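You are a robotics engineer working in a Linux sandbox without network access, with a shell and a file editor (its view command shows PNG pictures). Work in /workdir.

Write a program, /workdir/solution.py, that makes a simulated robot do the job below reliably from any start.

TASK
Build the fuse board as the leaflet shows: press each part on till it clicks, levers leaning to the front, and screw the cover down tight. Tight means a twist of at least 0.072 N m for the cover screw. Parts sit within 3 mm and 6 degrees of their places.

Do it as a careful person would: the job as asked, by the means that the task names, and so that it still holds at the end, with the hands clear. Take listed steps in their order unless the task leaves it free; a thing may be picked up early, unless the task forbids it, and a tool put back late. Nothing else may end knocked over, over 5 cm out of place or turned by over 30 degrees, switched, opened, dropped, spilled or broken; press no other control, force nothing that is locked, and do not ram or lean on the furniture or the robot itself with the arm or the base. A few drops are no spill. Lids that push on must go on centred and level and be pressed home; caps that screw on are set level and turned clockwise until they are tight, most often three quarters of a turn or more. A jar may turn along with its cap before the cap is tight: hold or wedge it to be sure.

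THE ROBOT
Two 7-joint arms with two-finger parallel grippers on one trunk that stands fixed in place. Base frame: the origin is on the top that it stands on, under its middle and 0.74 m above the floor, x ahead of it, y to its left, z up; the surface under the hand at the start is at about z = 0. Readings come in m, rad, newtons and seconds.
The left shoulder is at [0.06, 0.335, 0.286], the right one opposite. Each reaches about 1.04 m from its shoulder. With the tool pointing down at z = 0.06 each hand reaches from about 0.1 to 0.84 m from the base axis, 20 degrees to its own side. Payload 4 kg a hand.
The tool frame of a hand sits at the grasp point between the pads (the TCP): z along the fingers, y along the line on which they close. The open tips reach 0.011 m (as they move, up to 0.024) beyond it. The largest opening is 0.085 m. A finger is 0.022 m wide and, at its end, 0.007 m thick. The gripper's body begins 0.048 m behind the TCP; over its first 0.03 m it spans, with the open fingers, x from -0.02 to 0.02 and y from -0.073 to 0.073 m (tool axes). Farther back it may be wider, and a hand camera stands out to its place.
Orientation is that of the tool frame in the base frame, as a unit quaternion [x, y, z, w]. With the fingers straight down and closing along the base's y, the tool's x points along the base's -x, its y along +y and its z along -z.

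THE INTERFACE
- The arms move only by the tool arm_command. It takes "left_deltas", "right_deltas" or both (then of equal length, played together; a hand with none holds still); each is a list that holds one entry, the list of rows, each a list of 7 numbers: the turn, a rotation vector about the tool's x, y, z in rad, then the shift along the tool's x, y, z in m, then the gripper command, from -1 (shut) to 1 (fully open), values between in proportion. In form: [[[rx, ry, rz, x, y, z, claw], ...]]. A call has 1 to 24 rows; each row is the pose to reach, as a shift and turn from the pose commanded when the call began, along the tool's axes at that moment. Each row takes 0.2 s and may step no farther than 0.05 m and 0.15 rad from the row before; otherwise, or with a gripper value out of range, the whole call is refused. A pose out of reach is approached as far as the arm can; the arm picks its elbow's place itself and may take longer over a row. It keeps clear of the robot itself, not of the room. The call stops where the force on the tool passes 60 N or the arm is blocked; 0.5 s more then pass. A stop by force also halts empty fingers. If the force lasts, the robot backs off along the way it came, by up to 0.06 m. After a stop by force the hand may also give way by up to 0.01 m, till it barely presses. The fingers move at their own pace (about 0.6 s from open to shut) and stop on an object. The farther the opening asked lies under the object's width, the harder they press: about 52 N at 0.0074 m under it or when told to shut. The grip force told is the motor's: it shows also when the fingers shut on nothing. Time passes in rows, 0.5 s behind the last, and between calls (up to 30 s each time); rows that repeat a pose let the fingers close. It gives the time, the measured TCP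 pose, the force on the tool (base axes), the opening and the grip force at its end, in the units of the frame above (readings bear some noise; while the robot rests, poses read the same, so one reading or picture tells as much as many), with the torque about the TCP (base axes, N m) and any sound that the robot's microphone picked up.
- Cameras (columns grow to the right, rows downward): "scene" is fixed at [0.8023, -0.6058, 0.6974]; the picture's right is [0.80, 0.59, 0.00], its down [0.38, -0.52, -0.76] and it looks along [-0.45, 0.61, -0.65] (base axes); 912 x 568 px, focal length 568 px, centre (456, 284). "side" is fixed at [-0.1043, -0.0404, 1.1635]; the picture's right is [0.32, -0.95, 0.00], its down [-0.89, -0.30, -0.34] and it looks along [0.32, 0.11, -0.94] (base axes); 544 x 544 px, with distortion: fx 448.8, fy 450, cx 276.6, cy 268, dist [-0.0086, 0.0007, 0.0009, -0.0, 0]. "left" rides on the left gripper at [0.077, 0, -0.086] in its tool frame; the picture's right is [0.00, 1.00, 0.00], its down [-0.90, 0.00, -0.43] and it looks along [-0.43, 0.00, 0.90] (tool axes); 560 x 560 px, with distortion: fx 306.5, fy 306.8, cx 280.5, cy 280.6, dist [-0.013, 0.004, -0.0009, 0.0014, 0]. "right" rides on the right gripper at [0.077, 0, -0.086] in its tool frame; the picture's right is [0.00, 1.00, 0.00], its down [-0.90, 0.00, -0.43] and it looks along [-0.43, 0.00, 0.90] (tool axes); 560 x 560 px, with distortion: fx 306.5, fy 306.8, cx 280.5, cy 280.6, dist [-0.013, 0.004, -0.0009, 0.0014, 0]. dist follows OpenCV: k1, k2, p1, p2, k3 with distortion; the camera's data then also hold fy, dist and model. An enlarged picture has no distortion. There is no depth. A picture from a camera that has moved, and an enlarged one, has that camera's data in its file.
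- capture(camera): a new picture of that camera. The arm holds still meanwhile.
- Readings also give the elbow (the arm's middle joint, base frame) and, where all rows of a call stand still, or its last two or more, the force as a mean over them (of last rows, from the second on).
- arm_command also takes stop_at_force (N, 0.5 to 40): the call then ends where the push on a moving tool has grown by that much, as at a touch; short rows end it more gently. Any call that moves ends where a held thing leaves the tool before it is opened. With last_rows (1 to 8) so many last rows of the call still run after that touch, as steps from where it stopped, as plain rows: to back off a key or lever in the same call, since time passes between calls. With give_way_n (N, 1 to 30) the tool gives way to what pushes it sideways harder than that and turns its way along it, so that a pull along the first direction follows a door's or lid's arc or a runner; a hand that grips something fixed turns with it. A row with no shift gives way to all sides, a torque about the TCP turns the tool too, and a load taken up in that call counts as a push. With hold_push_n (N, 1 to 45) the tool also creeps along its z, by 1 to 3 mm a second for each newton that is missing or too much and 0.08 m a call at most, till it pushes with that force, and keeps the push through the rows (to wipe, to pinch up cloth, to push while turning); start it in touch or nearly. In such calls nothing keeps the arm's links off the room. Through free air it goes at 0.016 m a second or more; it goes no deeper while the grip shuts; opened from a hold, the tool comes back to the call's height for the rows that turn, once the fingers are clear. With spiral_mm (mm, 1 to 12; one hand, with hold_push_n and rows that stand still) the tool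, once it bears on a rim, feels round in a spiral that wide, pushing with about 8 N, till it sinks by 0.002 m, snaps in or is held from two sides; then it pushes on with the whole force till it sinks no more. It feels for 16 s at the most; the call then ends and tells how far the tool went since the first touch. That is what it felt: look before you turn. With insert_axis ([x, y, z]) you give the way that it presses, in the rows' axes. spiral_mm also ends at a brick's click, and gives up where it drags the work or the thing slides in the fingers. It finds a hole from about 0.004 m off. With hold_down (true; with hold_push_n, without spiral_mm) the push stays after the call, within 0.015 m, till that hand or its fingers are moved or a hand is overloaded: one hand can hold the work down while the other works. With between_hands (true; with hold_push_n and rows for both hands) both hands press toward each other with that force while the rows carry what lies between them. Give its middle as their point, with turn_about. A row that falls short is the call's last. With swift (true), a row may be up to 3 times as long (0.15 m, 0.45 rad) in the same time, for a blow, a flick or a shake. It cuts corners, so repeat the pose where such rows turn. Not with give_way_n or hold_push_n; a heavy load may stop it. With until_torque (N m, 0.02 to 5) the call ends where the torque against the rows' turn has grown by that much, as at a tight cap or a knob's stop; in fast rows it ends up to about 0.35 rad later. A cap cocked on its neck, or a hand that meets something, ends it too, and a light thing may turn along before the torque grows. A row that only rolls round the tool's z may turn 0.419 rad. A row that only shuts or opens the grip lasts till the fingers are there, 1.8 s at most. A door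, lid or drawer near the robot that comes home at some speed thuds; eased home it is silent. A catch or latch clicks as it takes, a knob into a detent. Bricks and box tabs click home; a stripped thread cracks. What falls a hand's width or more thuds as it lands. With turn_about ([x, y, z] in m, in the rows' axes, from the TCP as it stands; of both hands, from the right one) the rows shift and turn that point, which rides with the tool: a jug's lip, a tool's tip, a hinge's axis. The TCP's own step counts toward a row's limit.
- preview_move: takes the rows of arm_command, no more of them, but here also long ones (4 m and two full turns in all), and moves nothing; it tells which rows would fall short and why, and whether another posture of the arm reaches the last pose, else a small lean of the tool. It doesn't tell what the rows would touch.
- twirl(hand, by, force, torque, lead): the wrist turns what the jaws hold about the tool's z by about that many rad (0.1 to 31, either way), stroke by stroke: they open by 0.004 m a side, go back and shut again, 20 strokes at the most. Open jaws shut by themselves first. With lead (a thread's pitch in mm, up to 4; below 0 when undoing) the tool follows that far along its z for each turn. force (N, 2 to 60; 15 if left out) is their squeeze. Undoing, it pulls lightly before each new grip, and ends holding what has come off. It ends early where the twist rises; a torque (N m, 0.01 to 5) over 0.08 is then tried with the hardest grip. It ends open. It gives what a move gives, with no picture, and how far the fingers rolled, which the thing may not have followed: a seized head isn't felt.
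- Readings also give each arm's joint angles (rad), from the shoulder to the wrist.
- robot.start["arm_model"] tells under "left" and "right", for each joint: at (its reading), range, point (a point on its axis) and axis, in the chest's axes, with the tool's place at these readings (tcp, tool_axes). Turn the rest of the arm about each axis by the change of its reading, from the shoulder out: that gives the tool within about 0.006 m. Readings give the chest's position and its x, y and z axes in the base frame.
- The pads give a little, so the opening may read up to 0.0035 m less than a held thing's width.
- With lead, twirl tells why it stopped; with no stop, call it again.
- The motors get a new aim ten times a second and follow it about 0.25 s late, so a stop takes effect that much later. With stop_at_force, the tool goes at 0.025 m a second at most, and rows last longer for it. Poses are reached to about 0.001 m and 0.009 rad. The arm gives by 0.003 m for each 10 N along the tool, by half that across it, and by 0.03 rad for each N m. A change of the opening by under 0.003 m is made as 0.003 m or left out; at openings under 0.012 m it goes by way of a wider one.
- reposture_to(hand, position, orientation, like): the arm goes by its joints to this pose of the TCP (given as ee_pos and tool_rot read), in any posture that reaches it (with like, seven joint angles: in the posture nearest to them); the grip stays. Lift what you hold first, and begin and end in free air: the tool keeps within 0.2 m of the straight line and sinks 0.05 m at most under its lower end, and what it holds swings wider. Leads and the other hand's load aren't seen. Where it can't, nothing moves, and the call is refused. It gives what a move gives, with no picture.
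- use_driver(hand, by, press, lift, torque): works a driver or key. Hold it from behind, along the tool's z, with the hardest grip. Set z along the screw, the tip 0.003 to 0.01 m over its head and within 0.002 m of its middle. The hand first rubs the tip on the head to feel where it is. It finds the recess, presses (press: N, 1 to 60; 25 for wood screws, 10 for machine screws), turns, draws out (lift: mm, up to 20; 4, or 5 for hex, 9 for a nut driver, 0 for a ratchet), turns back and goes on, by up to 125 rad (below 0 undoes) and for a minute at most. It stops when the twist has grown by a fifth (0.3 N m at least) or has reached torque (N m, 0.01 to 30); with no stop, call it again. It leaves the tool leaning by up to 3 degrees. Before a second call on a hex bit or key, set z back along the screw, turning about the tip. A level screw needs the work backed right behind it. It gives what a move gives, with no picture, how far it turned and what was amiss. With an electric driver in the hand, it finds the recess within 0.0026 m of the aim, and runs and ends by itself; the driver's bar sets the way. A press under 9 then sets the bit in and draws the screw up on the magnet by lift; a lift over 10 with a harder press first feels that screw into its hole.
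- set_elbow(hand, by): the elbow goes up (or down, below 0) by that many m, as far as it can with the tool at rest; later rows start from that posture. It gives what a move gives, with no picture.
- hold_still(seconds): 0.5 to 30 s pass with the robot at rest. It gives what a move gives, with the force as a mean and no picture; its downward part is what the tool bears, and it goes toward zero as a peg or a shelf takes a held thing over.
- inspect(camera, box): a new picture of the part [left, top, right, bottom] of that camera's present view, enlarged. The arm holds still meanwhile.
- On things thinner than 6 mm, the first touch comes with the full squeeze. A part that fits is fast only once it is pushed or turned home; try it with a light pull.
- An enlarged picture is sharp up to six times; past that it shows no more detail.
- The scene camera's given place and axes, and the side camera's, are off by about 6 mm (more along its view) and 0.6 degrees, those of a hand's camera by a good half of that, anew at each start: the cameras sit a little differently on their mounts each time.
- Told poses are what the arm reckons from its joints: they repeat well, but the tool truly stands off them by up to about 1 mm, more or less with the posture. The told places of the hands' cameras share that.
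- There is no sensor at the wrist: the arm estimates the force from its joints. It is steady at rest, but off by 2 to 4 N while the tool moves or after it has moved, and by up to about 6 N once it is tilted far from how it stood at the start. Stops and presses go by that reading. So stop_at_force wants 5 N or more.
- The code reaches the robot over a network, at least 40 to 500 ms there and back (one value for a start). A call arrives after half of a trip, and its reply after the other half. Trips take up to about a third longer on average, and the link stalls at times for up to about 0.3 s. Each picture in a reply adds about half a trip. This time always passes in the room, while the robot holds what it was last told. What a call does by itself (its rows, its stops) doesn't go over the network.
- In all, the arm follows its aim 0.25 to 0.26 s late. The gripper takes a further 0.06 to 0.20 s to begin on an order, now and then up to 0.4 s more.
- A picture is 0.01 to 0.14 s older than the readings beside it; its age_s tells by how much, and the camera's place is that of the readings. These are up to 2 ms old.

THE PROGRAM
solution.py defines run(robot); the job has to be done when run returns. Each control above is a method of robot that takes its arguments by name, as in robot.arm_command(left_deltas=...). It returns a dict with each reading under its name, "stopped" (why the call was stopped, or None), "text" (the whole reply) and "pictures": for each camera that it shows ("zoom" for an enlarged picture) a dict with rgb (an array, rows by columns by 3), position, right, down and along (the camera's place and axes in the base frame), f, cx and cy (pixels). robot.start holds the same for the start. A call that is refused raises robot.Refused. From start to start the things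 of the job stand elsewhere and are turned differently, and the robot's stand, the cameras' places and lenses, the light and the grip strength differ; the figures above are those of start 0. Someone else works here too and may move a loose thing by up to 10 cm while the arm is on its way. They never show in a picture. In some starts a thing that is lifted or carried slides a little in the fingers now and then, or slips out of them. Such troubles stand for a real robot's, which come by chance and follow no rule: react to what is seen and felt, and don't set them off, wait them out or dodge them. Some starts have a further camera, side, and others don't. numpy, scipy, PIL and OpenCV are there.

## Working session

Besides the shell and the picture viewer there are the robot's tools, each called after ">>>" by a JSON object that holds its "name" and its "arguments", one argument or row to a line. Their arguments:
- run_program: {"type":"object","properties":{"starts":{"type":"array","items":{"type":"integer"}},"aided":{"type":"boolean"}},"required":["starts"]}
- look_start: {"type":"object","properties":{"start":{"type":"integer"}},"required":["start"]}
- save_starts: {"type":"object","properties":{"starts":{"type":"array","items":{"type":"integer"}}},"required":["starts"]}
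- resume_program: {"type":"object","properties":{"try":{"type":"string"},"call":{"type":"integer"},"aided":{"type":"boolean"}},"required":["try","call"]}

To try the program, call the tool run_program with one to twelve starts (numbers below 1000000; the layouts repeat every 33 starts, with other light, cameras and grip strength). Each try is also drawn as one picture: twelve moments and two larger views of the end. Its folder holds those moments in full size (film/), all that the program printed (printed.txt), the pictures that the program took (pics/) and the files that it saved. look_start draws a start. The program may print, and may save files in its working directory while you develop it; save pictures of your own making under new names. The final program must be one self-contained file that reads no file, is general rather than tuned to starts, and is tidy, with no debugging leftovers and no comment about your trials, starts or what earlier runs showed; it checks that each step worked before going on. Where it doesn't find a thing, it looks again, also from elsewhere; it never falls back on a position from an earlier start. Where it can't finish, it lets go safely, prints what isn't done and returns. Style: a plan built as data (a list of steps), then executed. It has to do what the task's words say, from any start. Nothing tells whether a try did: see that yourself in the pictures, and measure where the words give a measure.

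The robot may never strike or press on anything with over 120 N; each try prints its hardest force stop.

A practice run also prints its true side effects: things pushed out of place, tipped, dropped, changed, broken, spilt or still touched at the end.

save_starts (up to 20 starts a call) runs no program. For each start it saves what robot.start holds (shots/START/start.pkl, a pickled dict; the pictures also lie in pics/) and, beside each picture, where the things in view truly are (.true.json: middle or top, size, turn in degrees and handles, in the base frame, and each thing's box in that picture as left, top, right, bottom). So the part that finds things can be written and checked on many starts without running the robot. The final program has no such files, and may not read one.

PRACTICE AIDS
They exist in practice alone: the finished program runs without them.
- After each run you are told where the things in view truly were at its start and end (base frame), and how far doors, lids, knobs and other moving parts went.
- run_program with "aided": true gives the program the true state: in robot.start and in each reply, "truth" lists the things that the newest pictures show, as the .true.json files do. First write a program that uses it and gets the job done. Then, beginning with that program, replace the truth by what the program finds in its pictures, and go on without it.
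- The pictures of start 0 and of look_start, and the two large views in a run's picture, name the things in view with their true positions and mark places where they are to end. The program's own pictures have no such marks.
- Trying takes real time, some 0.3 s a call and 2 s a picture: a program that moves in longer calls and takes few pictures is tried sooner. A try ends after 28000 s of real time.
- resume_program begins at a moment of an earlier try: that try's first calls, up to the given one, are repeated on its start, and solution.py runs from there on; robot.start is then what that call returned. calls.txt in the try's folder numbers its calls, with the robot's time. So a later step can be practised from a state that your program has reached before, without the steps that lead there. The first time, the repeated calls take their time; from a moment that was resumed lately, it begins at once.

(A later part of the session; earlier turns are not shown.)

```bash
cd /workdir; cat src/a_geometry.py src/b_chain.py src/c_shapes.py src/c_shapes_robot.py
```

```text
import itertools
import math
from dataclasses import dataclass, field, replace
from functools import cache, cached_property, partial

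import cv2
import numpy as np
from scipy.optimize import least_squares
from scipy.spatial import ConvexHull
from scipy.spatial.transform import Rotation

MM = 0.001
DEG = math.pi / 180
X, Y, Z = np.eye(3)


# ---------------------------------------------------------------- poses (4 x 4 matrices)

def unit(v):
    v = np.asarray(v, float)
    return v / (np.linalg.norm(v, axis=-1, keepdims=True) + 1e-12)


def pose(position=(0, 0, 0), rotation=None):
    T = np.eye(4)
    T[:3, 3] = position
    if rotation is not None:
        T[:3, :3] = rotation
    return T


def shift(x=0.0, y=0.0, z=0.0):
    return pose((x, y, z))


def turn(rotvec):
    return pose(rotation=cv2.Rodrigues(np.asarray(rotvec, float))[0])


def inv(T):
    return pose(-T[:3, :3].T @ T[:3, 3], T[:3, :3].T)


def apply(T, points):
    return np.asarray(points) @ T[:3, :3].T + T[:3, 3]


def rotvec(T):
    return Rotation.from_matrix(T[:3, :3]).as_rotvec()


def nudge(T, step):
    """T shifted by step[:3] and turned by step[3:], along its own axes."""
    return T @ pose(step[:3]) @ turn(step[3:])


def gap(A, B):
    """The distance and the angle between two poses."""
    D = inv(A) @ B
    return np.linalg.norm(D[:3, 3]), np.linalg.norm(rotvec(D))


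def between(A, B, share):
    return pose(A[:3, 3] + share * (B[:3, 3] - A[:3, 3]), (A @ turn(share * rotvec(inv(A) @ B)))[:3, :3])


def line(A, B, step, twist=0.1):
    """Evenly spaced poses from A to B, without A."""
    count = max(1, math.ceil(max(np.divide(gap(A, B), (step, twist))) - 1e-6))
    return np.array([between(A, B, (i + 1) / count) for i in range(count)])


def raised(T, height):
    return shift(z=height) @ T


def yaw_of(T):
    return math.atan2(T[1, 0], T[0, 0])


def grid(*axes):
    return np.stack(np.meshgrid(*axes, indexing="ij"), -1).reshape(-1, len(axes))


# ---------------------------------------------------------------- shapes made of convex solids

def block(colour, xs, ys, zs):
    return colour, grid(xs, ys, zs) * MM


def hull(colour, *solids):
    return colour, np.vstack([points for _, points in solids])


def prism(colour, xs, profile):
    return colour, np.array([(x, y, z) for x in xs for y, z in profile]) * MM


def rod(colour, x, y, radii, zs, sides=16):
    """A round solid about z with one radius, or with one for each height."""
    angles = (np.arange(sides) + 0.5) * 2 * math.pi / sides
    rings = zip(np.broadcast_to(radii, len(zs)), zs)
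    return colour, np.array([(x + r * math.cos(a), y + r * math.sin(a), z) for r, z in rings for a in angles]) * MM


def both(half, middle=0.0):
    return middle - half, middle + half


class Shape:
    """A rigid thing as coloured convex solids: it can be hit with rays, sampled and kept clear of."""

    def __init__(self, solids):
        self.vertices = np.vstack([points for _, points in solids])
        planes, owners, edges, base = [], [], [], 0
        for index, (_, points) in enumerate(solids):
            shell = ConvexHull(points)
            _, first, face = np.unique(np.round(shell.equations, 5) + 0.0, axis=0, return_index=True, return_inverse=True)
            planes.append(shell.equations[first])
            owners += [index] * len(first)
            for a, (corners, neighbours) in enumerate(zip(shell.simplices, shell.neighbors)):
                edges += [np.delete(corners, k) + base for k, b in enumerate(neighbours) if face[a] < face[b]]
            base += len(points)
        self.planes, self.edges = np.vstack(planes), np.array(edges)
        self.owner = np.array(owners)
        self.starts = np.searchsorted(self.owner, np.arange(len(solids)))
        self.colours = np.array([solids[i][0] for i in owners] + ["none"])
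        self.low, self.high = self.vertices.min(0), self.vertices.max(0)
        self.middle = (self.low + self.high) / 2
        self.radius = np.linalg.norm(self.vertices - self.middle, axis=1).max()

    def distance(self, points):
        """A lower bound for how far each point is from the shape; below zero inside it."""
        heights = points.astype(np.float32) @ self.planes[:, :3].T.astype(np.float32) + self.planes[:, 3].astype(np.float32)
        return np.maximum.reduceat(heights, self.starts, axis=1).min(1)

    def beyond(self, points):
        """How far each point lies outside the shape's bounding box."""
        return (np.abs(points - self.middle) - (self.high - self.low) / 2).max(-1)

    @cached_property
    def envelope(self):
        """The shape with its hollows filled."""
        return Shape([("", self.vertices[ConvexHull(self.vertices).vertices])])

    @cached_property
    def skin(self):
        """The corners, and points along the edges."""
        a, b = self.vertices[self.edges].transpose(1, 0, 2)
        counts = np.sqrt(np.linalg.norm(b - a, axis=1) / MM).astype(int)
        inner = [np.linspace(p, q, count + 1)[1:-1] for p, q, count in zip(a, b, counts) if count > 1]
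        return np.vstack([self.vertices, *inner])

    def clearance(self, poses, bodies, limit):
        """For each of the shape's poses, how far it is from the nearest of the bodies; limit where that is farther."""
        gaps = np.full(len(poses), limit)
        for other, T in bodies:
            local = np.linalg.inv(T) @ poses
            near = np.flatnonzero(other.beyond(local[:, :3, :3] @ self.middle + local[:, :3, 3]) < self.radius + limit)
            if len(near):
                R, p = local[near, :3, :3], local[near, None, :3, 3]
                for shape, points in ((other, self.skin @ R.transpose(0, 2, 1) + p), (self, (other.vertices - p) @ R)):
                    if (close := shape.beyond(points) < limit).any():
                        np.minimum.at(gaps, near[close.nonzero()[0]], shape.distance(points[close]))
        return gaps

    def lowest(self, poses):
        """The height of the shape's lowest point at each of the poses."""
        return (poses[..., 2, :3] @ self.vertices.T).min(-1) + poses[..., 2, 3]

    def cast(self, eye, targets):
        """First hits of the rays from eye through targets: depth (1 at the target) and face (-1 for a miss)."""
        depths, faces = np.full(len(targets), np.inf), np.full(len(targets), -1)
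        near = np.linalg.norm(np.cross(unit(targets - eye), self.middle - eye), axis=1) < self.radius
        if near.any():
            rate = ((targets[near] - eye) @ self.planes[:, :3].T).astype(np.float32)
            rate[np.abs(rate) < 1e-9] = 1e-9
            t = -(self.planes[:, :3] @ eye + self.planes[:, 3]).astype(np.float32) / rate
            entries = np.where(rate < 0, t, -np.inf)
            enter = np.maximum.reduceat(entries, self.starts, axis=1)
            leave = np.minimum.reduceat(np.where(rate > 0, t, np.inf), self.starts, axis=1)
            enter[(enter > leave) | (enter < 0)] = np.inf
            depths[near] = enter.min(1)
            faces[near] = np.where(self.owner == enter.argmin(1)[:, None], entries, -np.inf).argmax(1)
        return depths, np.where(np.isfinite(depths), faces, -1)

    def edge_points(self, spacing):
        """Points along all edges, and the direction of the edge at each."""
        a, b = self.vertices[self.edges].transpose(1, 0, 2)
        length = np.linalg.norm(b - a, axis=1)
        count = np.where(length < 0.8 * MM, 0, np.ceil(length / spacing)).astype(int)
        edge = np.repeat(np.arange(len(count)), count)
        share = (np.arange(len(edge)) - np.repeat(np.cumsum(count) - count, count) + 0.5) / count[edge]
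        return a[edge] + share[:, None] * (b - a)[edge], unit(b - a)[edge], (length / np.maximum(count, 1))[edge] / spacing

    def outline(self, eye, spacing):
        """The edge points that show from eye, their directions, and how much of an edge each one stands for."""
        points, along, weight = self.edge_points(spacing)
        reach = np.linalg.norm(points - eye, axis=1)
        aside = unit(np.cross(points - eye, along)) * 0.1 * MM
        (near, one), (far, two) = self.cast(eye, points + aside), self.cast(eye, points - aside)
        seen = ((1 - np.maximum(near, far)) * reach < 0.5 * MM) & ((np.minimum(near, far) - 1) * reach < 3 * MM)
        bend = np.einsum("ij,ij->i", self.planes[one, :3], self.planes[two, :3])
        step = np.abs(np.minimum(near, 9) - np.minimum(far, 9)) * reach > 3 * MM
        seen &= step | (bend < 0.7) | (self.colours[one] != self.colours[two])
        return points[seen], along[seen], weight[seen]


# ---------------------------------------------------------------- kinematics of one arm

SWIVELS = np.array([0, 20, -20, 40, -40, 60, -60, 80, -80]) * DEG
LIMIT_MARGIN = 0.06


def spin(axis, angles):
    """Rotation matrices about one axis, for an array of angles."""
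    K = np.cross(np.eye(3), axis)
    angles = np.asarray(angles)[..., None, None]
    return np.eye(3) + np.sin(angles) * K + (1 - np.cos(angles)) * K @ K


def wrap(angles):
    return (angles + math.pi) % (2 * math.pi) - math.pi


def ball_joint(R):
    """The angles about z, y and z that make up R."""
    return np.stack([np.arctan2(R[..., 1, 2], R[..., 0, 2]), np.arccos(np.clip(R[..., 2, 2], -1, 1)),
                     np.arctan2(R[..., 2, 1], -R[..., 2, 0])], -1)


class Chain:
    """The joints of an arm, re-based on the upright posture in which all of them read zero."""

    def __init__(self, model, chest):
        self.limits = np.array(model["range"])
        self.points, self.axes = apply(chest, model["point"]), unit(model["axis"]) @ chest[:3, :3].T
        self.tip = chest @ pose(model["tcp"], Rotation.from_matrix(np.array(model["tool_axes"]).T).as_matrix())
        upright = self.links(-np.array(model["at"]))
        self.points = np.array([apply(T, p) for T, p in zip(upright, self.points)])
        self.axes = np.array([T[:3, :3] @ a for T, a in zip(upright, self.axes)])
        self.tip = upright[6] @ self.tip
        self.signs = np.sign(self.axes[np.arange(7), [2, 1, 2, 1, 2, 1, 2]])
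        self.shoulder = np.array([*self.points[0, :2], self.points[1, 2]])
        self.upper, self.fore, self.hand = np.diff([*self.points[[1, 3, 5], 2], self.tip[2, 3]])

    def links(self, q):
        """How each link is displaced from the upright posture."""
        T = np.tile(np.eye(4), (*q.shape, 1, 1))
        for i, (point, axis) in enumerate(zip(self.points, self.axes)):
            R = spin(axis, q[..., i])
            T[..., i, :3, :3], T[..., i, :3, 3] = R, point - R @ point
            if i:
                T[..., i, :, :] = T[..., i - 1, :, :] @ T[..., i, :, :]
        return T

    def tool(self, q):
        return self.links(q)[..., 6, :, :] @ self.tip

    def step(self, q, goal):
        """The least joint motion that takes the tool to a nearby goal."""
        links = self.links(q)
        T = links[..., 6, :, :] @ self.tip
        axes = np.einsum("...ijk,ik->...ij", links[..., :3, :3], self.axes)
        points = np.einsum("...ijk,ik->...ij", links[..., :3, :3], self.points) + links[..., :3, 3]
        J = np.concatenate([np.cross(axes, T[..., None, :3, 3] - points), axes], -1)
        error = np.concatenate([goal[..., :3, 3] - T[..., :3, 3],
                                np.cross(T[..., :3, :3], goal[..., :3, :3], axis=-2).sum(-1) / 2], -1)
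        return q + (J @ np.linalg.solve(np.swapaxes(J, -1, -2) @ J + 1e-5 * np.eye(6), error[..., None]))[..., 0]

    def room(self, q):
        """How far the joint nearest to its end is from it."""
        return np.minimum(q - self.limits[:, 0], self.limits[:, 1] - q).min(-1)

    def follow(self, q, poses):
        """The postures that the arm takes along a dense list of poses, or None where it can't follow."""
        postures = []
        for T in poses:
            ahead = self.step(self.step(q, T), T)
            if np.abs(ahead - q).max() > 0.45 or self.room(ahead) < min(LIMIT_MARGIN, self.room(q) - 1e-3):
                return None
            postures.append(q := ahead)
        postures = np.array(postures)
        return postures if np.abs(self.tool(postures) - poses).max() < 2e-3 else None

    def postures(self, goals):
        """For each goal, postures with the elbow swung to several sides, and how awkward each one is."""
        R = goals[:, None, :3, :3] @ self.tip[:3, :3].T
        reach = goals[:, None, :3, 3] - self.hand * goals[:, None, :3, 2] - self.shoulder
        length = np.linalg.norm(reach, axis=-1, keepdims=True)
        ahead = reach / length
        side = unit(np.cross(Z, ahead))
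        out = np.cos(SWIVELS)[:, None] * np.cross(ahead, side) + np.sin(SWIVELS)[:, None] * side
        rise = np.clip((self.upper ** 2 + length ** 2 - self.fore ** 2) / (2 * self.upper * length), -1, 1)
        upper = rise * ahead + np.sqrt(1 - rise ** 2) * out
        hinge = np.cross(out, ahead)
        frame = np.stack([np.cross(hinge, upper), hinge, upper], -1)
        bend = np.arccos(np.clip((length ** 2 - self.upper ** 2 - self.fore ** 2) / (2 * self.upper * self.fore), -1, 1))
        wrist = np.swapaxes(frame @ spin(Y, bend[..., 0]), -1, -2) @ R
        q = np.concatenate([ball_joint(frame), np.broadcast_to(bend, (*frame.shape[:2], 1)), ball_joint(wrist)], -1)
        for joint in (1, 5):
            flipped = q.copy()
            flipped[..., joint] *= -1
            flipped[..., [joint - 1, joint + 1]] += math.pi
            q = np.concatenate([q, flipped], 1)
        q = wrap(q * self.signs)
        return q, np.where((self.room(q) > 2 * LIMIT_MARGIN) & (bend[..., 0] > 0.3), self.strain(q), np.inf)

    def strain(self, q):
        """A cost for joints near their ends, for a twisted upper arm or forearm, and for a long or sideways reach."""
        room = np.minimum(q - self.limits[:, 0], self.limits[:, 1] - q)
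        return (4 * (np.clip(0.5 - room, 0, None) ** 2).sum(-1) + 0.4 * q[..., 2] ** 2 + 0.15 * q[..., 4] ** 2
                + 2 * np.clip(1 - q[..., 3], 0, None) ** 2 + np.clip(np.abs(q[..., 0]) - 0.9, 0, None) ** 2)

    def settle(self, q, goal):
        for _ in range(4):
            q = self.step(q, goal)
        return q


# ---------------------------------------------------------------- the shapes of the things, in mm

PITCH = 18
RAIL_Y = -10
SCREW_X = 123
HOLDER_X = 22
TRAY_X, TRAY_Y = 58, 66
SLOTS = {"dark": (-90, 1), "green": (-72, 1), "yellow": (-54, 1), "grey": (-36, 1), "blue": (-18, 1),
         "purple": (0, 1), "black": (27, 2), "orange": (54, 1), "red": (81, 2)}


def box_shape():
    """The open box: x to the right, y to the back, the origin on the bench between the two screw posts."""
    solids = [block("grey", both(140), both(95), (0, 5)), block("", both(105), both(17.4, RAIL_Y), (14, 15))]
    for k, tray in ((-1, "green"), (1, "blue")):
        x = k * TRAY_X
        solids += [block("", both(140), (k * 95, k * 92), (0, 46.3)), block("", (k * 140, k * 137), both(95), (0, 46.3)),
                   hull("dark", block("", (k * 100, k * 107), both(17.4, RAIL_Y), (5, 29)),
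                        block("", (k * 101.3, k * 107), both(17.4, RAIL_Y), (5, 31))),
                   block("dark", both(47.7, x), both(11.7, TRAY_Y), (0, 30.5)),
                   block("", both(7, k * SCREW_X), both(7), (0, 56)),
                   rod("brass", k * SCREW_X, 0, 7, (56, 74), 12), rod("", k * SCREW_X, 0, 3.3, (60, 74.05), 8)]
        for j in (-1, 1):
            solids += [block(tray, both(47.7, x), (TRAY_Y + j * 11.7, TRAY_Y + j * 9), (30.5, 36.3)),
                       block(tray, (x + j * 47.7, x + j * 45), both(11.7, TRAY_Y), (30.5, 36.3)),
                       hull("", block("", (k * 140, k * 128), (j * 95, j * 83), (0, 70.5)),
                            block("", (k * 137, k * 131), (j * 92, j * 86), (0, 74)))]
    solids += [block("dark", both(4.8, x), both(5.8, -62), (0, 51.5)) for x in (-67, 13)]
    solids += [block(colour, both(width * PITCH / 2 - 0.7, x), (33, 51), (0, 5.1)) for colour, (x, width) in SLOTS.items()]
    solids += [block("line", both(0.5, (i - 5.5) * PITCH), (-85, 33), (0, 5.05)) for i in range(12)]
    return Shape(solids)


def module_shape(colour):
    """A module that stands on its feet, its lever leaning to -y."""
    width = SLOTS[colour][1]
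    half, body = width * PITCH / 2 - 0.2, "dark" if colour == "dark" else "white"
    solids = [block(body, both(half), both(41), (6, 50)), block(body, both(half), both(22.5), (6, 72))]
    for k in (-1, 1):
        solids.append(hull(body, block("", both(half), (k * 17.8, k * 41), (3, 7)),
                           block("", both(half - 1.2), (k * 20.4, k * 39.9), (0, 3))))
    for x in (np.arange(width) - (width - 1) / 2) * PITCH:
        solids += [rod("hole", x, -31, 3.9, (40, 50.05), 8), rod("steel", x, 32, 3.1, (40, 50.3), 8)]
    if colour == "orange":
        solids.append(block(colour, both(half - 1.1), (-20.7, 10.9), (70, 74.3)))
    elif colour != "dark":
        solids += [block(colour, both(half - 0.9), (-21.6, 11 if colour != "black" else 1), (70, 72.2)),
                   prism(colour, both(half - 2), [(-12, 72), (1, 72), (-17, 82), (-12, 82)])]
    return Shape(solids)


def bar_shape(colour):
    return Shape([hull(colour, block("", both(44), both(8), (1.2, 16)), block("", both(42.8), both(6.8), (0, 1))),
                  block("brass", both(41), both(4.6), (5, 24)), *(rod("steel", x, 0, 3.1, (20, 24.7), 8) for x in range(-35, 36, 10))])


def busbar_shape():
    solids = [block("cream", both(54), (-14.7, -5), (0, 19))]
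    for x in (np.arange(6) - 2.5) * PITCH:
        solids += [block("copper", both(3.5, x), (-6, 14.5), (7.5, 9)), rod("copper", x, 11, 2.3, (0, 8), 6)]
    return Shape(solids)


def cover_shape():
    solids = [block("", both(99.4), (-74, -40), (35, 37.1)),
              ("yellow", np.array([(x, y, z) for x, y in ((-17.7, 42), (17.7, 42), (0, 73)) for z in (35, 37.1)]) * MM)]
    for k in (-1, 1):
        solids += [block("white", both(144.5), (k * 99.5, RAIL_Y + k * 26), (34, 37)),
                   block("white", (k * 144.5, k * 102.5), both(99.5), (34, 37)),
                   block("white", (k * 144.5, k * 141.5), both(99.5), (0, 37)),
                   block("white", both(144.5), (k * 99.5, k * 96.5), (0, 37)),
                   block("", both(103.6), (RAIL_Y + k * 24.9, RAIL_Y + k * 27.8), (37, 50)),
                   block("", (k * 103.6, k * 101.3), both(27.8, RAIL_Y), (37, 50)),
                   rod("hole", k * SCREW_X, 0, 3, (35, 37.05), 8)]
    return Shape(solids)


def screw_shape():
    return Shape([rod("steel", 0, 0, 2.5, (0, 16.5), 8), rod("steel", 0, 0, 4.4, (16, 20), 12)])


def holder_shape(screws=()):
    """The wooden block in which the screws wait, with their heads as marks."""
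    return Shape([block("timber", both(40), both(18), (0, 15)), *(rod("steel", x, 0, 4.5, (23, 26), 8) for x in screws)])


def driver_shape():
    """The screwdriver, from its tip up along z."""
    return Shape([rod("", 0, 0, (1, 2.6, 2.6), (0, 6, 103), 8), rod("green", 0, 0, (8.5, 12.9, 12.9), (102, 105.5, 127), 12),
                  rod("dark", 0, 0, (12.9, 16.4, 16.5), (127, 146, 188), 12), rod("green", 0, 0, (16.5, 14.6, 7), (188, 200, 204), 12)])


def leaflet_shape():
    """The leaning card with its lower edge on the x axis."""
    return Shape([prism("paper", both(210), [(0, 0), (1, 0), (153, 265), (154, 265)])])


def leaflet_bulk():
    """The card together with the stand behind it."""
    return Shape([prism("", both(212), [(-2, 0), (195, 0), (151, 267), (195, 267)])])


# ---------------------------------------------------------------- the robot's own shape, in mm

CAMERA = np.array([0.077, 0, -0.086])
FULL_OPENING = 85


def fingertip(opening):
    """How far the fingertips reach beyond the tool's origin at an opening."""
    return math.sqrt(57.5 ** 2 - (opening / 2 - 5.7) ** 2) - 33


@cache
def gripper_shape(opening):
    tip, half = fingertip(opening), opening / 2
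    solids = [block("", both(20), both(37), (-85, -48)), rod("", 0, 0, 39, (-150, -80), 8),
              block("", (-58, -30), both(22), (-118, -83)), block("", (30, 96), both(22), (-116, -88)),
              block("", (0, 86), both(46), (-182, -142))]
    for k in (-1, 1):
        solids += [hull("", block("", both(11), (k * half, k * (half + 7)), (tip - 37.5, tip - 2)),
                        block("", both(9), (k * half, k * (half + 7)), (tip - 2, tip))),
                   hull("", block("", both(7.5), (k * (half + 6), k * (half + 13.5)), (tip - 9, tip - 6)),
                        block("", both(7.5), (k * (half + 6), k * (half + 15.5)), (tip - 40, tip - 38))),
                   hull("", block("", both(15), (k * (half + 6), k * (half + 36)), (tip - 50, tip - 38)),
                        block("", both(16), (k * 30, k * (62 + 11 * opening / FULL_OPENING)), (-80, -64))),
                   hull("", block("", both(19.5), (k * (half + 2), k * (half + 22)), (tip - 52, tip - 40)),
                        block("", both(19.5), (k * 8, k * 25), (-70, -60)))]
    return Shape(solids)


def mast_shapes():
    """The camera mast that stands between the arms."""
    return [Shape([rod("", 0, 0, (53, 53, 45), (0, 45, 85), 12)]),
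            Shape([block("", (-110, 66), both(31), (70, 112)), hull("", rod("", -25, 0, 24, (100,), 8), rod("", -190, 0, 24, (1100,), 8))])]


def link_shapes(chain):
    """The foot, upper arm, forearm and wrist of an arm that stands upright."""
    x, y, heights = *chain.points[3, :2] / MM, chain.points[:, 2] / MM
    spans = ((52, 0, heights[1] + 48), (56, heights[1] + 48, heights[3] + 48), (52, heights[3] - 48, heights[5] + 38),
             (44, heights[5] - 38, heights[6]))
    return [Shape([rod("", x, y, radius, (low, high), 8)]) for radius, low, high in spans]
```

```bash
cd /workdir; cat src/d_vision.py src/d_vision_search.py src/e_things.py
```

```text
# ---------------------------------------------------------------- pictures, and fitting shapes to them

EDGE_SLOPE = 0.04
MOUNT_SPREAD = np.array([2.5 * MM, 2.5 * MM, 4 * MM, 0.005, 0.005, 0.005])
ARM_SPREAD = np.array([0.4 * MM, 0.4 * MM, 0.4 * MM, 0.003, 0.003, 0.002])


def in_sight(eye, points, bodies):
    """Which points none of the bodies hides from eye."""
    seen = np.ones(len(points), bool)
    for shape, T in bodies:
        if seen.any():
            local = apply(inv(T), np.vstack([eye, points[seen]]))
            seen[seen] = (1 - shape.cast(local[0], local[1:])[0]) * np.linalg.norm(local[1:] - local[0], axis=1) < 1.5 * MM
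    return seen


class View:
    """A picture from a hand's camera. The camera's mount is shared, so that a better one corrects old views too."""

    def __init__(self, picture, mount, robot=()):
        self.picture, self.mount = picture, mount
        axes = np.column_stack([picture[name] for name in ("right", "down", "along")])
        self.told = pose(picture["position"], Rotation.from_matrix(axes).as_matrix())
        self.focal = np.array([picture["f"], picture.get("fy", picture["f"])])
        self.centre = np.array([picture["cx"], picture["cy"]]) - 0.5
        self.size = np.array(picture["rgb"].shape[1::-1])
        self.shade = np.log(cv2.GaussianBlur(picture["rgb"].astype(np.float32), (0, 0), 0.7) + 12)
        self.robot = robot

    @property
    def pose(self):
        return nudge(self.told, self.mount)

    @cached_property
    def tints(self):
        return tints(self)

    def project(self, points):
        local = apply(inv(self.pose), points)
        flat = np.clip(local[..., :2] / np.maximum(local[..., 2:], 1e-3), -1.6, 1.6)
        k1, k2, p1, p2, _ = self.picture.get("dist", np.zeros(5))
        square = (flat ** 2).sum(-1, keepdims=True)
        flat = flat * (1 + k1 * square + k2 * square ** 2 + 2 * (flat @ (p2, p1))[..., None]) + square * (p2, p1)
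        return self.centre + self.focal * flat

    def grain(self, point):
        """The width of a pixel at a point."""
        return np.linalg.norm(point - self.told[:3, 3]) / self.focal[0]

    def shows(self, points, bodies=()):
        """Which points are in the picture and hidden neither by the robot nor by the given bodies."""
        uv = self.project(points)
        seen = ((uv > 3) & (uv < self.size - 4)).all(-1)
        seen[seen] = in_sight(self.pose[:3, 3], points[seen], (*self.robot, *bodies))
        return seen

    @staticmethod
    def read(image, uv):
        uv = uv.astype(np.float32)
        return cv2.remap(image, uv[..., 0], uv[..., 1], cv2.INTER_LINEAR, borderMode=cv2.BORDER_REPLICATE)

    def edges(self, shape, T, reach, bodies):
        """For points on the shape's outline: how a motion moves them across it, and the edges that lie within reach."""
        grain = self.grain(apply(T, shape.middle))
        points, along, weight = shape.outline(apply(inv(T), self.pose[:3, 3]), max(5 * grain, shape.radius / 40))
        points, along = apply(T, points), along @ T[:3, :3].T
        seen = self.shows(points, bodies)
        if seen.sum() < 8:
            return None
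        points, along = points[seen], along[seen]
        uv = self.project(points)
        motion = (self.project(points[:, None] + 1e-4 * np.eye(3)) - uv[:, None]) / 1e-4
        tangent = unit(np.einsum("ij,ijk->ik", along, motion))
        normal = tangent[:, ::-1] * (-1, 1)
        ticks = np.arange(-(far := math.ceil(max(reach / grain, 1.5) + 1)), far + 0.1, 0.5)
        across = uv[:, None] + ticks[:, None] * normal[:, None]
        profile = sum(self.read(self.shade, across + k * tangent[:, None]) for k in (-1.5, 0, 1.5)) / 3
        slope = np.linalg.norm(profile[:, 2:] - profile[:, :-2], axis=2)
        before, here, after = slope[:, :-2], slope[:, 1:-1], slope[:, 2:]
        peak = (here > before) & (here >= after)
        places = ticks[2:-2] + np.where(peak, 0.25 * (before - after) / np.minimum(before - 2 * here + after, -1e-9), 0)
        strengths = peak * here ** 2 / (here ** 2 + EDGE_SLOPE ** 2)
        return points, np.einsum("ijk,ik->ij", motion, normal), places, strengths, weight[seen], np.full(len(uv), grain)


@dataclass
class Fit:
    pose: np.ndarray
    support: float = 0.0            # the share of the outline that has an edge under it
    doubt: np.ndarray = None        # the covariance of the shift and turn in the frame of the fit


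def fit(shape, guess, views, frame, spread, reaches, bodies=()):
    """Moves a shape till its outline lies on the edges in the views. spread: how far it may shift and turn in frame."""
    move, result = np.zeros(6), Fit(guess, 0.0, np.diag(np.square(spread)))
    for reach in reaches:
        found = [e for view in views if (e := view.edges(shape, result.pose, reach, bodies))]
        if not found:
            return Fit(result.pose, 0.0, result.doubt)
        width = max(e[2].shape[1] for e in found)
        points, across, weight, grain = (np.concatenate([e[i] for e in found]) for i in (0, 1, 4, 5))
        places, strengths = (np.vstack([np.pad(e[i], ((0, 0), (0, width - e[i].shape[1]))) for e in found]) for i in (2, 3))
        moved = nudge(frame, move * spread)
        across = across @ moved[:3, :3]
        J = np.hstack([across, np.cross(apply(inv(moved), points), across)]) * spread
        step = np.zeros(6)
        for share in (0.6, 0.5, 0.4, 0.3, 0.25, 0.2, 0.15, 0.1, 0.1):
            blur = np.maximum(share * reach / grain, 0.7)
            misses = places - (J @ step)[:, None]
            pulls = strengths * np.exp(-0.5 * (misses / blur[:, None]) ** 2)
            scale = 0.25 * weight / (pulls.sum(1) + 0.15) / blur ** 2
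            stiffness = J.T @ (J * (scale * pulls.sum(1))[:, None]) + np.eye(6)
            step += np.linalg.solve(stiffness, J.T @ (scale * (pulls * misses).sum(1)) - move - step)
        move += step
        tolerance = np.maximum(0.8, 0.3 * MM / grain)[:, None]
        result = Fit(nudge(frame, move * spread) @ inv(frame) @ guess,
                     np.average((strengths * np.exp(-0.5 * (misses / tolerance) ** 2)).max(1), weights=weight),
                     np.linalg.inv(stiffness) * np.outer(spread, spread))
    return result


def best_fit(shape, guess, views, frame, spread, starts, bodies):
    """The best of several fits, each of which starts a step (shift and turn in frame) away from the guess."""
    fits = [fit(shape, nudge(frame, step) @ inv(frame) @ guess, views, nudge(frame, step), spread, (3 * MM, 1.5 * MM, MM), bodies) for step in starts]
    return max(fits, key=lambda seen: seen.support - np.dot(gap(guess @ pose(shape.middle), seen.pose @ pose(shape.middle)), (4, 0.1)))


def steps(x=(0,), y=(0,), z=(0,), pitch=(0,)):
    """All combinations of shifts in mm and of turns about y in degrees."""
    return grid(x, y, z, [0], pitch, [0]) * np.repeat([MM, DEG], 3)


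def calibrate(box, sightings, mounts):
    """The place of the box and the cameras' mounts that agree best with all its sightings; mounts are changed in place."""
    def place(x):
        return box @ shift(x[0], x[1]) @ turn(Z * x[2])

    def misses(x):
        guessed = dict(zip(mounts, x[3:].reshape(-1, 6)))
        rows = [(x[3:].reshape(-1, 6) / MOUNT_SPREAD).ravel()]
        for side, told, seen, doubt in sightings:
            error = inv(place(x)) @ nudge(told, guessed[side]) @ seen
            rows.append(np.linalg.solve(np.linalg.cholesky(doubt + np.diag(ARM_SPREAD ** 2)), [*error[:3, 3], *rotvec(error)]))
        return np.concatenate(rows)

    x = least_squares(misses, np.concatenate([np.zeros(3), *mounts.values()]), loss="soft_l1", f_scale=2, x_scale=1e-3).x
    for mount, better in zip(mounts.values(), x[3:].reshape(-1, 6)):
        mount[:] = better
    return place(x)


# ---------------------------------------------------------------- finding things on the bench

WOOD = np.array([0.17, -0.28])
HUES = {"blue": (-0.3, 0.52), "green": (-0.5, -0.46), "purple": (0.33, 0.55), "red": (0.75, -0.02), "orange": (0.56, -0.56),
        "yellow": (0.17, -0.95), "brass": (0.18, -0.7), "copper": (0.42, -0.48)}
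SHADES = {"white": (0, 0, 0.2, 2), "paper": (0.03, -0.04, -0.3, 2), "grey": (0, 0, -0.15, 0.4), "steel": (0.03, -0.05, -0.1, 2),
          "dark": (0.02, -0.02, -2, -0.15), "black": (0.02, -0.02, -3, -0.05), "cream": (0.12, -0.28, 0.25, 2), "timber": (0.19, -0.32, 0, 0.5)}
BENCH = np.array([[-0.2, -0.75], [1.2, 0.9]])


def tints(view):
    """For each pixel its hue against a neutral grey, and its brightness against the wood around it."""
    hue, light = view.shade[..., [0, 2]] - view.shade[..., 1:2], view.shade.mean(2)
    wood = np.array([0.2, -0.33])
    for width in (0.09, 0.06, 0.04):
        share = np.exp(-0.5 * ((hue[::4, ::4] - wood) ** 2).sum(2) / width ** 2) * (light[::4, ::4] > 4)
        wood = (np.tensordot(share, hue[::4, ::4], 2) + 50 * wood) / (share.sum() + 50)
    around = [cv2.GaussianBlur(share * weight, (0, 0), 7) + 0.02 * (share * weight).mean() + 1e-6 * guess
              for weight, guess in ((light[::4, ::4], light.mean()), (1, 1))]
    return np.dstack([hue - wood + WOOD, light - cv2.resize(around[0] / around[1], light.shape[::-1])]).astype(np.float32)


def likeness(tint, colour):
    """How much tints look like a colour, from 0 to 1."""
    if colour in HUES:
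        hue = np.float32(HUES[colour])
        strength = np.clip(tint[..., :2] @ (hue / (hue @ hue)), 0.75, 2.5)
        miss = (tint[..., :2] - strength[..., None] * hue) / (0.14 * strength[..., None])
        return np.exp(-0.5 * (miss[..., 0] ** 2 + miss[..., 1] ** 2))
    red, blue, darkest, brightest = SHADES[colour]
    miss = ((tint[..., 0] - red) ** 2 + (tint[..., 1] - blue) ** 2) / 0.11 ** 2
    return np.exp(-0.5 * (miss + ((tint[..., 2] - np.clip(tint[..., 2], darkest, brightest)) / 0.13) ** 2))


class Template:
    """How a shape looks from above in one of its resting poses: spots of colour and bits of edge."""

    def __init__(self, shape, rest):
        self.shape, self.rest = shape, rest
        self.cell = (2.5 if shape.radius < 0.08 else 4 if shape.radius < 0.2 else 8) * MM
        corners = apply(rest, shape.vertices)
        self.reach = np.linalg.norm(corners[:, :2], axis=1).max()
        ticks = np.arange(-self.reach, self.reach, self.cell / 2)
        eye, targets = apply(inv(rest), Z), apply(inv(rest), grid(ticks, ticks, [0]))
        depth, face = shape.cast(eye, targets)
        self.spots = {}
        for colour in sorted(set(shape.colours[face]) & {*HUES, *SHADES}):
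            mask = ((shape.colours[face] == colour) & (shape.planes[face, :3] @ rest[2, :3] > 0.4)).reshape(len(ticks), -1)
            inward = cv2.distanceTransform(mask.astype(np.uint8), cv2.DIST_L2, 3).ravel()
            core = np.flatnonzero(inward >= max(min(2, inward.max()), 0.5))
            if len(core):
                core = np.random.default_rng(0).permutation(core)[:16]
                self.spots[colour] = eye + depth[core, None] * (targets[core] - eye)
        points, along, weight = shape.outline(eye, 2 * self.cell)
        along = along @ rest[:3, :3].T
        weight = np.cumsum(weight * np.linalg.norm(along[:, :2], axis=1))
        picks = np.searchsorted(weight, np.linspace(0, weight[-1], 50)[1:-1])
        self.rim, self.slant = points[picks], np.arctan2(along[picks, 1], along[picks, 0])

    def tone(self, T, view, bodies):
        """For each colour, the likeness of the picture at its spots that show."""
        found = {}
        for colour, spots in self.spots.items():
            seen = view.shows(spots := apply(T, spots), [(self.shape, T), *bodies])
            if seen.any():
                found[colour] = likeness(view.read(view.tints, view.project(spots[seen])[None])[0], colour)
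        return found


class Plan:
    """A view redrawn from straight above, for any height over the bench."""

    def __init__(self, view, cell, middle, span, bodies):
        self.view, self.cell, self.layers, self.maps = view, cell, {}, {}
        self.corner, self.size = middle[:2] - span, np.full(2, 4 * math.ceil(span / cell / 2))
        blur = 0.3 * cell / view.grain(middle)
        self.tints, self.shade = (cv2.GaussianBlur(image, (0, 0), blur) for image in (view.tints, view.shade))
        self.vacant = self.spread(lambda points: np.all([shape.beyond(apply(inv(T), points)) > 0 for shape, T in bodies]
                                                        + [np.ones(len(points))], axis=0), 5 * MM) > 0.5

    def spread(self, function, height):
        """A smooth function of points, over the whole plan."""
        ticks = (np.arange(self.size[0] // 4) * 4 + 1.5) * self.cell
        values = function(grid(self.corner[0] + ticks, self.corner[1] + ticks, [height]))
        return cv2.resize(values.reshape(len(ticks), len(ticks), -1).astype(np.float32), None, fx=4, fy=4)

    def layer(self, level):
        if level not in self.layers:
            uv, seen = (self.spread(function, level * self.cell) for function in (self.view.project, self.view.shows))
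            shade = self.view.read(self.shade, uv)
            dx, dy = (cv2.Sobel(shade, -1, *order, scale=1 / 8) for order in ((0, 1), (1, 0)))
            xx, yy, xy = (cv2.transform(a * b, np.ones((1, 3))) for a, b in ((dx, dx), (dy, dy), (dx, dy)))
            total = xx + yy + 4 * EDGE_SLOPE ** 2
            self.layers[level] = self.view.read(self.tints, uv), (yy - xx) / total, -2 * xy / total, seen > 0.9
        return self.layers[level]

    def evidence(self, level, feature, border):
        """A map, from 0 to 255, for a colour or for edges of one slant, given in eighths of a half turn."""
        if (key := (level, feature, border)) not in self.maps:
            tint, straight, skew, seen = self.layer(level)
            value = likeness(tint, feature) if isinstance(feature, str) else \
                straight * math.cos(feature * math.pi / 4) + skew * math.sin(feature * math.pi / 4)
            self.maps[key] = np.pad((255 * np.where(seen, value, 0.25)).astype(np.int16), border, constant_values=64)
        return self.maps[key]

    def search(self, template, count):
        """The likeliest poses of a template."""
        border = 16 * math.ceil(template.reach / self.cell / 16 + 0.1)
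        yaws = np.linspace(0, 2 * math.pi, 4 * math.ceil(template.reach / self.cell * 0.8), endpoint=False)

        def total(points, features, T):
            cells = np.round(apply(T, points) / self.cell).astype(int)
            added = np.zeros(self.size, np.int16)
            for (i, j, level), feature in zip(cells, features):
                added += self.evidence(level, feature, border)[border + i:, border + j:][:self.size[0], :self.size[1]]
            return added * np.float32(1 / 255 / len(cells))

        scores = []
        for yaw in yaws:
            T = turn(Z * yaw) @ template.rest
            colour = sum(total(spots, itertools.repeat(colour), T) for colour, spots in template.spots.items())
            scores.append(colour / len(template.spots) + 1.5 * total(template.rim, np.round((template.slant + yaw) * 8 / math.pi).astype(int) % 8, T))
        scores, poses, clear = np.array(scores) * self.vacant, [], max(3, int(0.3 * template.reach / self.cell))
        for _ in range(count):
            k, i, j = np.unravel_index(scores.argmax(), scores.shape)
            if scores[k, i, j] < 0.75:
                break
            poses.append(shift(*self.corner + self.cell * np.array([i, j])) @ turn(Z * yaws[k]) @ template.rest)
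            scores[np.abs(wrap(yaws - yaws[k])) < 0.6, max(i - clear, 0):i + clear + 1, max(j - clear, 0):j + clear + 1] = 0
        return poses


@dataclass
class Sighting:
    grade: float
    pose: np.ndarray
    template: Template
    shown: float


def examine(template, guess, views, bodies, reach=4 * MM):
    """Fits a thing that rests on the bench to the views that show it, and grades how well they bear it out."""
    middle = apply(guess, template.shape.middle)
    shown = [view.shows(apply(guess, template.rim[::3]), bodies).mean() for view in views]
    ranks = np.argsort([-share ** 2 / view.grain(middle) for share, view in zip(shown, views)])[:3]
    views = [views[i] for i in ranks if shown[i] > max(0.2, 0.6 * max(shown))]
    spread = np.array([reach, reach, 0, 0, 0, reach / template.shape.radius])
    result = fit(template.shape, guess, views, pose(middle), spread, (reach, reach / 2), bodies)
    tones = [template.tone(result.pose, view, bodies) for view in views]
    means = [np.concatenate(values).mean() for colour in template.spots if (values := [t[colour] for t in tones if colour in t])]
    tone = math.exp(np.mean(np.log(np.add(means, 0.03)))) if means else 0.0
    return Sighting(result.support * math.sqrt(tone), result.pose, template, max(shown))


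# ---------------------------------------------------------------- the things, how they lie and how they can be held

UPRIGHT = np.eye(4)
HALF_TURN = turn(Z * math.pi)
ROUND = [turn(Z * angle * DEG) for angle in range(0, 360, 15)]


@dataclass
class Grip:
    pose: np.ndarray                # the tool in the frame of the thing
    width: int                      # mm between the pads when they hold
    ready: int                      # mm between them before and after
    cost: float


@dataclass(eq=False)
class Thing:
    name: str
    shape: Shape
    rests: list                     # the ways in which it usually lies on the bench
    grips: list = field(default_factory=list)
    tumbles: list = ()              # the ways in which it may lie after a fall
    bulk: Shape = None              # what to keep clear of, where that is more than its shape
    pose: np.ndarray = None
    loose: bool = True
    part: bool = True               # of the fuse board, so that it needn't stay where it is
    seen: Sighting = None           # how it was last found on the bench
    home: np.ndarray = None         # where it lay when it was first picked up
    nest: tuple = None              # the thing in which it stands, and its pose in that

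    @cached_property
    def templates(self):
        return [Template(self.shape, rest) for rest in (*self.rests, *self.tumbles)]

    def template_at(self, at):
        """The template for the way up that the thing has at a pose, or None."""
        return next((template for template in self.templates if at[2, :3] @ template.rest[2, :3] > 0.9), None)

    @property
    def middle(self):
        return apply(self.pose, self.shape.middle)


def grips(tip, closing, approach, leans, width, spare, cost=0.0):
    """Grips whose fingertips reach down to tip (mm), leaning both ways about the closing axis, the camera on either side."""
    found = []
    for lean, k in itertools.product(sorted({*leans, *(-lean for lean in leans)}), (1, -1)):
        z = spin(closing, lean * DEG) @ approach
        aside = z - (z @ approach) * approach
        place = tip + 12 * aside - 9.5 * np.linalg.norm(aside) * approach - fingertip(width) * z
        found.append(Grip(pose(place * MM, np.column_stack([np.cross(k * closing, z), k * closing, z])),
                          width, width + spare, cost + (lean / 50) ** 2))
    return found


def lying(shape, axis, degrees):
    """The pose of a shape that is tipped about an axis and lies on the bench, its middle over the origin."""
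    tipped = turn(axis * degrees * DEG) @ pose(-shape.middle)
    return raised(tipped, -shape.lowest(tipped))


def module(name, colour):
    shape, width = module_shape(colour), SLOTS[colour][1]
    nose = [grip for x in (0, -6, 6) for grip in grips((x, 0, 52.5), Y, -Z, range(0, 91, 15), 45, 15, abs(x) / 20)]
    sides = [grip for approach in spin(X, np.arange(8) * 45 * DEG) @ Z
             for grip in grips((0, 0, 36) + 5 * approach, X, approach, (0,), width * PITCH, 15, 1.5)]
    ends = [grip for y in (-35, 35) for k in (-1, 1) for grip in grips((k * (shape.high[0] / MM - 4), y, 25), Z, k * X, (0,), 50, 15, 2.5)]
    flat, endwise = ([lying(shape, axis, k * 90) for k in (-1, 1)] for axis in (Y, X))
    rests, tumbles = ([UPRIGHT, *flat], endwise) if width > 1 else ([UPRIGHT], flat + endwise)
    return Thing(name, shape, rests, nose + sides + ends, tumbles)


def bar(name, colour):
    shape = bar_shape(colour)
    brass = [grip for x in (0, -8, 8, -16, 16) for grip in grips((x, 0, 18.3), Y, -Z, (0, 15), 9, 20, abs(x) / 30)]
    side = [grip for x in (-28, 28) for k in (-1, 1) for grip in grips((x, -5.5 * k, 12.2), Z, -k * Y, (0, 20, 40), 25, 20)]
    base = [grip for x in (-26, 26) for grip in grips((x, 0, 11), Y, Z, (0, 20), 16, 18, 1)]
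    return Thing(name, shape, [lying(shape, X, 90)], brass + side + base, [UPRIGHT, lying(shape, X, 180)])


def busbar():
    shape = busbar_shape()
    top = [grip for x in (0, -18, 18) for grip in grips((x, -9.85, 11), Y, -Z, (0, 15, 30, 42, 53, 62), 10, 10, abs(x) / 20)]
    edge = [grip for x in (-36, 36) for grip in grips((x, -12.5, 9.5), Z, -Y, (0, 20), 19, 16, 1)]
    under = [grip for x in (-36, 36) for grip in grips((x, -9.85, 6.5), Y, Z, (0, 20), 10, 10, 1)]
    return Thing("busbar", shape, [UPRIGHT], top + edge + under, [lying(shape, X, 90), lying(shape, X, 180)])


def cover():
    return Thing("cover", cover_shape(), [UPRIGHT], grips((0, RAIL_Y, 39), Y, -Z, range(0, 61, 15), 56, 18))


def screw(name, holder, x):
    shape = screw_shape()
    head = [replace(grip, pose=spun @ grip.pose) for spun in ROUND[:12] for grip in grips((0, 0, 14), Y, -Z, (0, 15, 30, 45), 9, 13)]
    aslant = grips((-2, 0, 18), Y, -X, (35, 45, 55, 65), 9, 13, 1)
    return Thing(name, shape, [], head + aslant, [lying(shape, -Y, 83)], nest=(holder, shift(x * MM, 0, 6 * MM)))


def driver():
    across = [grip for z in (116, 124) for grip in grips((-8, 0, z), Y, -X, (0, 15, 30, 45), 26, 22, (z - 116) / 20)]
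    behind = [replace(grip, pose=spun @ grip.pose) for spun in ROUND[:12:3] for grip in grips((0, 0, 148), Y, -Z, (0,), 33, 22)]
    return Thing("screwdriver", driver_shape(), [shift(z=11.5 * MM) @ turn(-Y * 86 * DEG) @ shift(z=-102 * MM)], across + behind, part=False)
```

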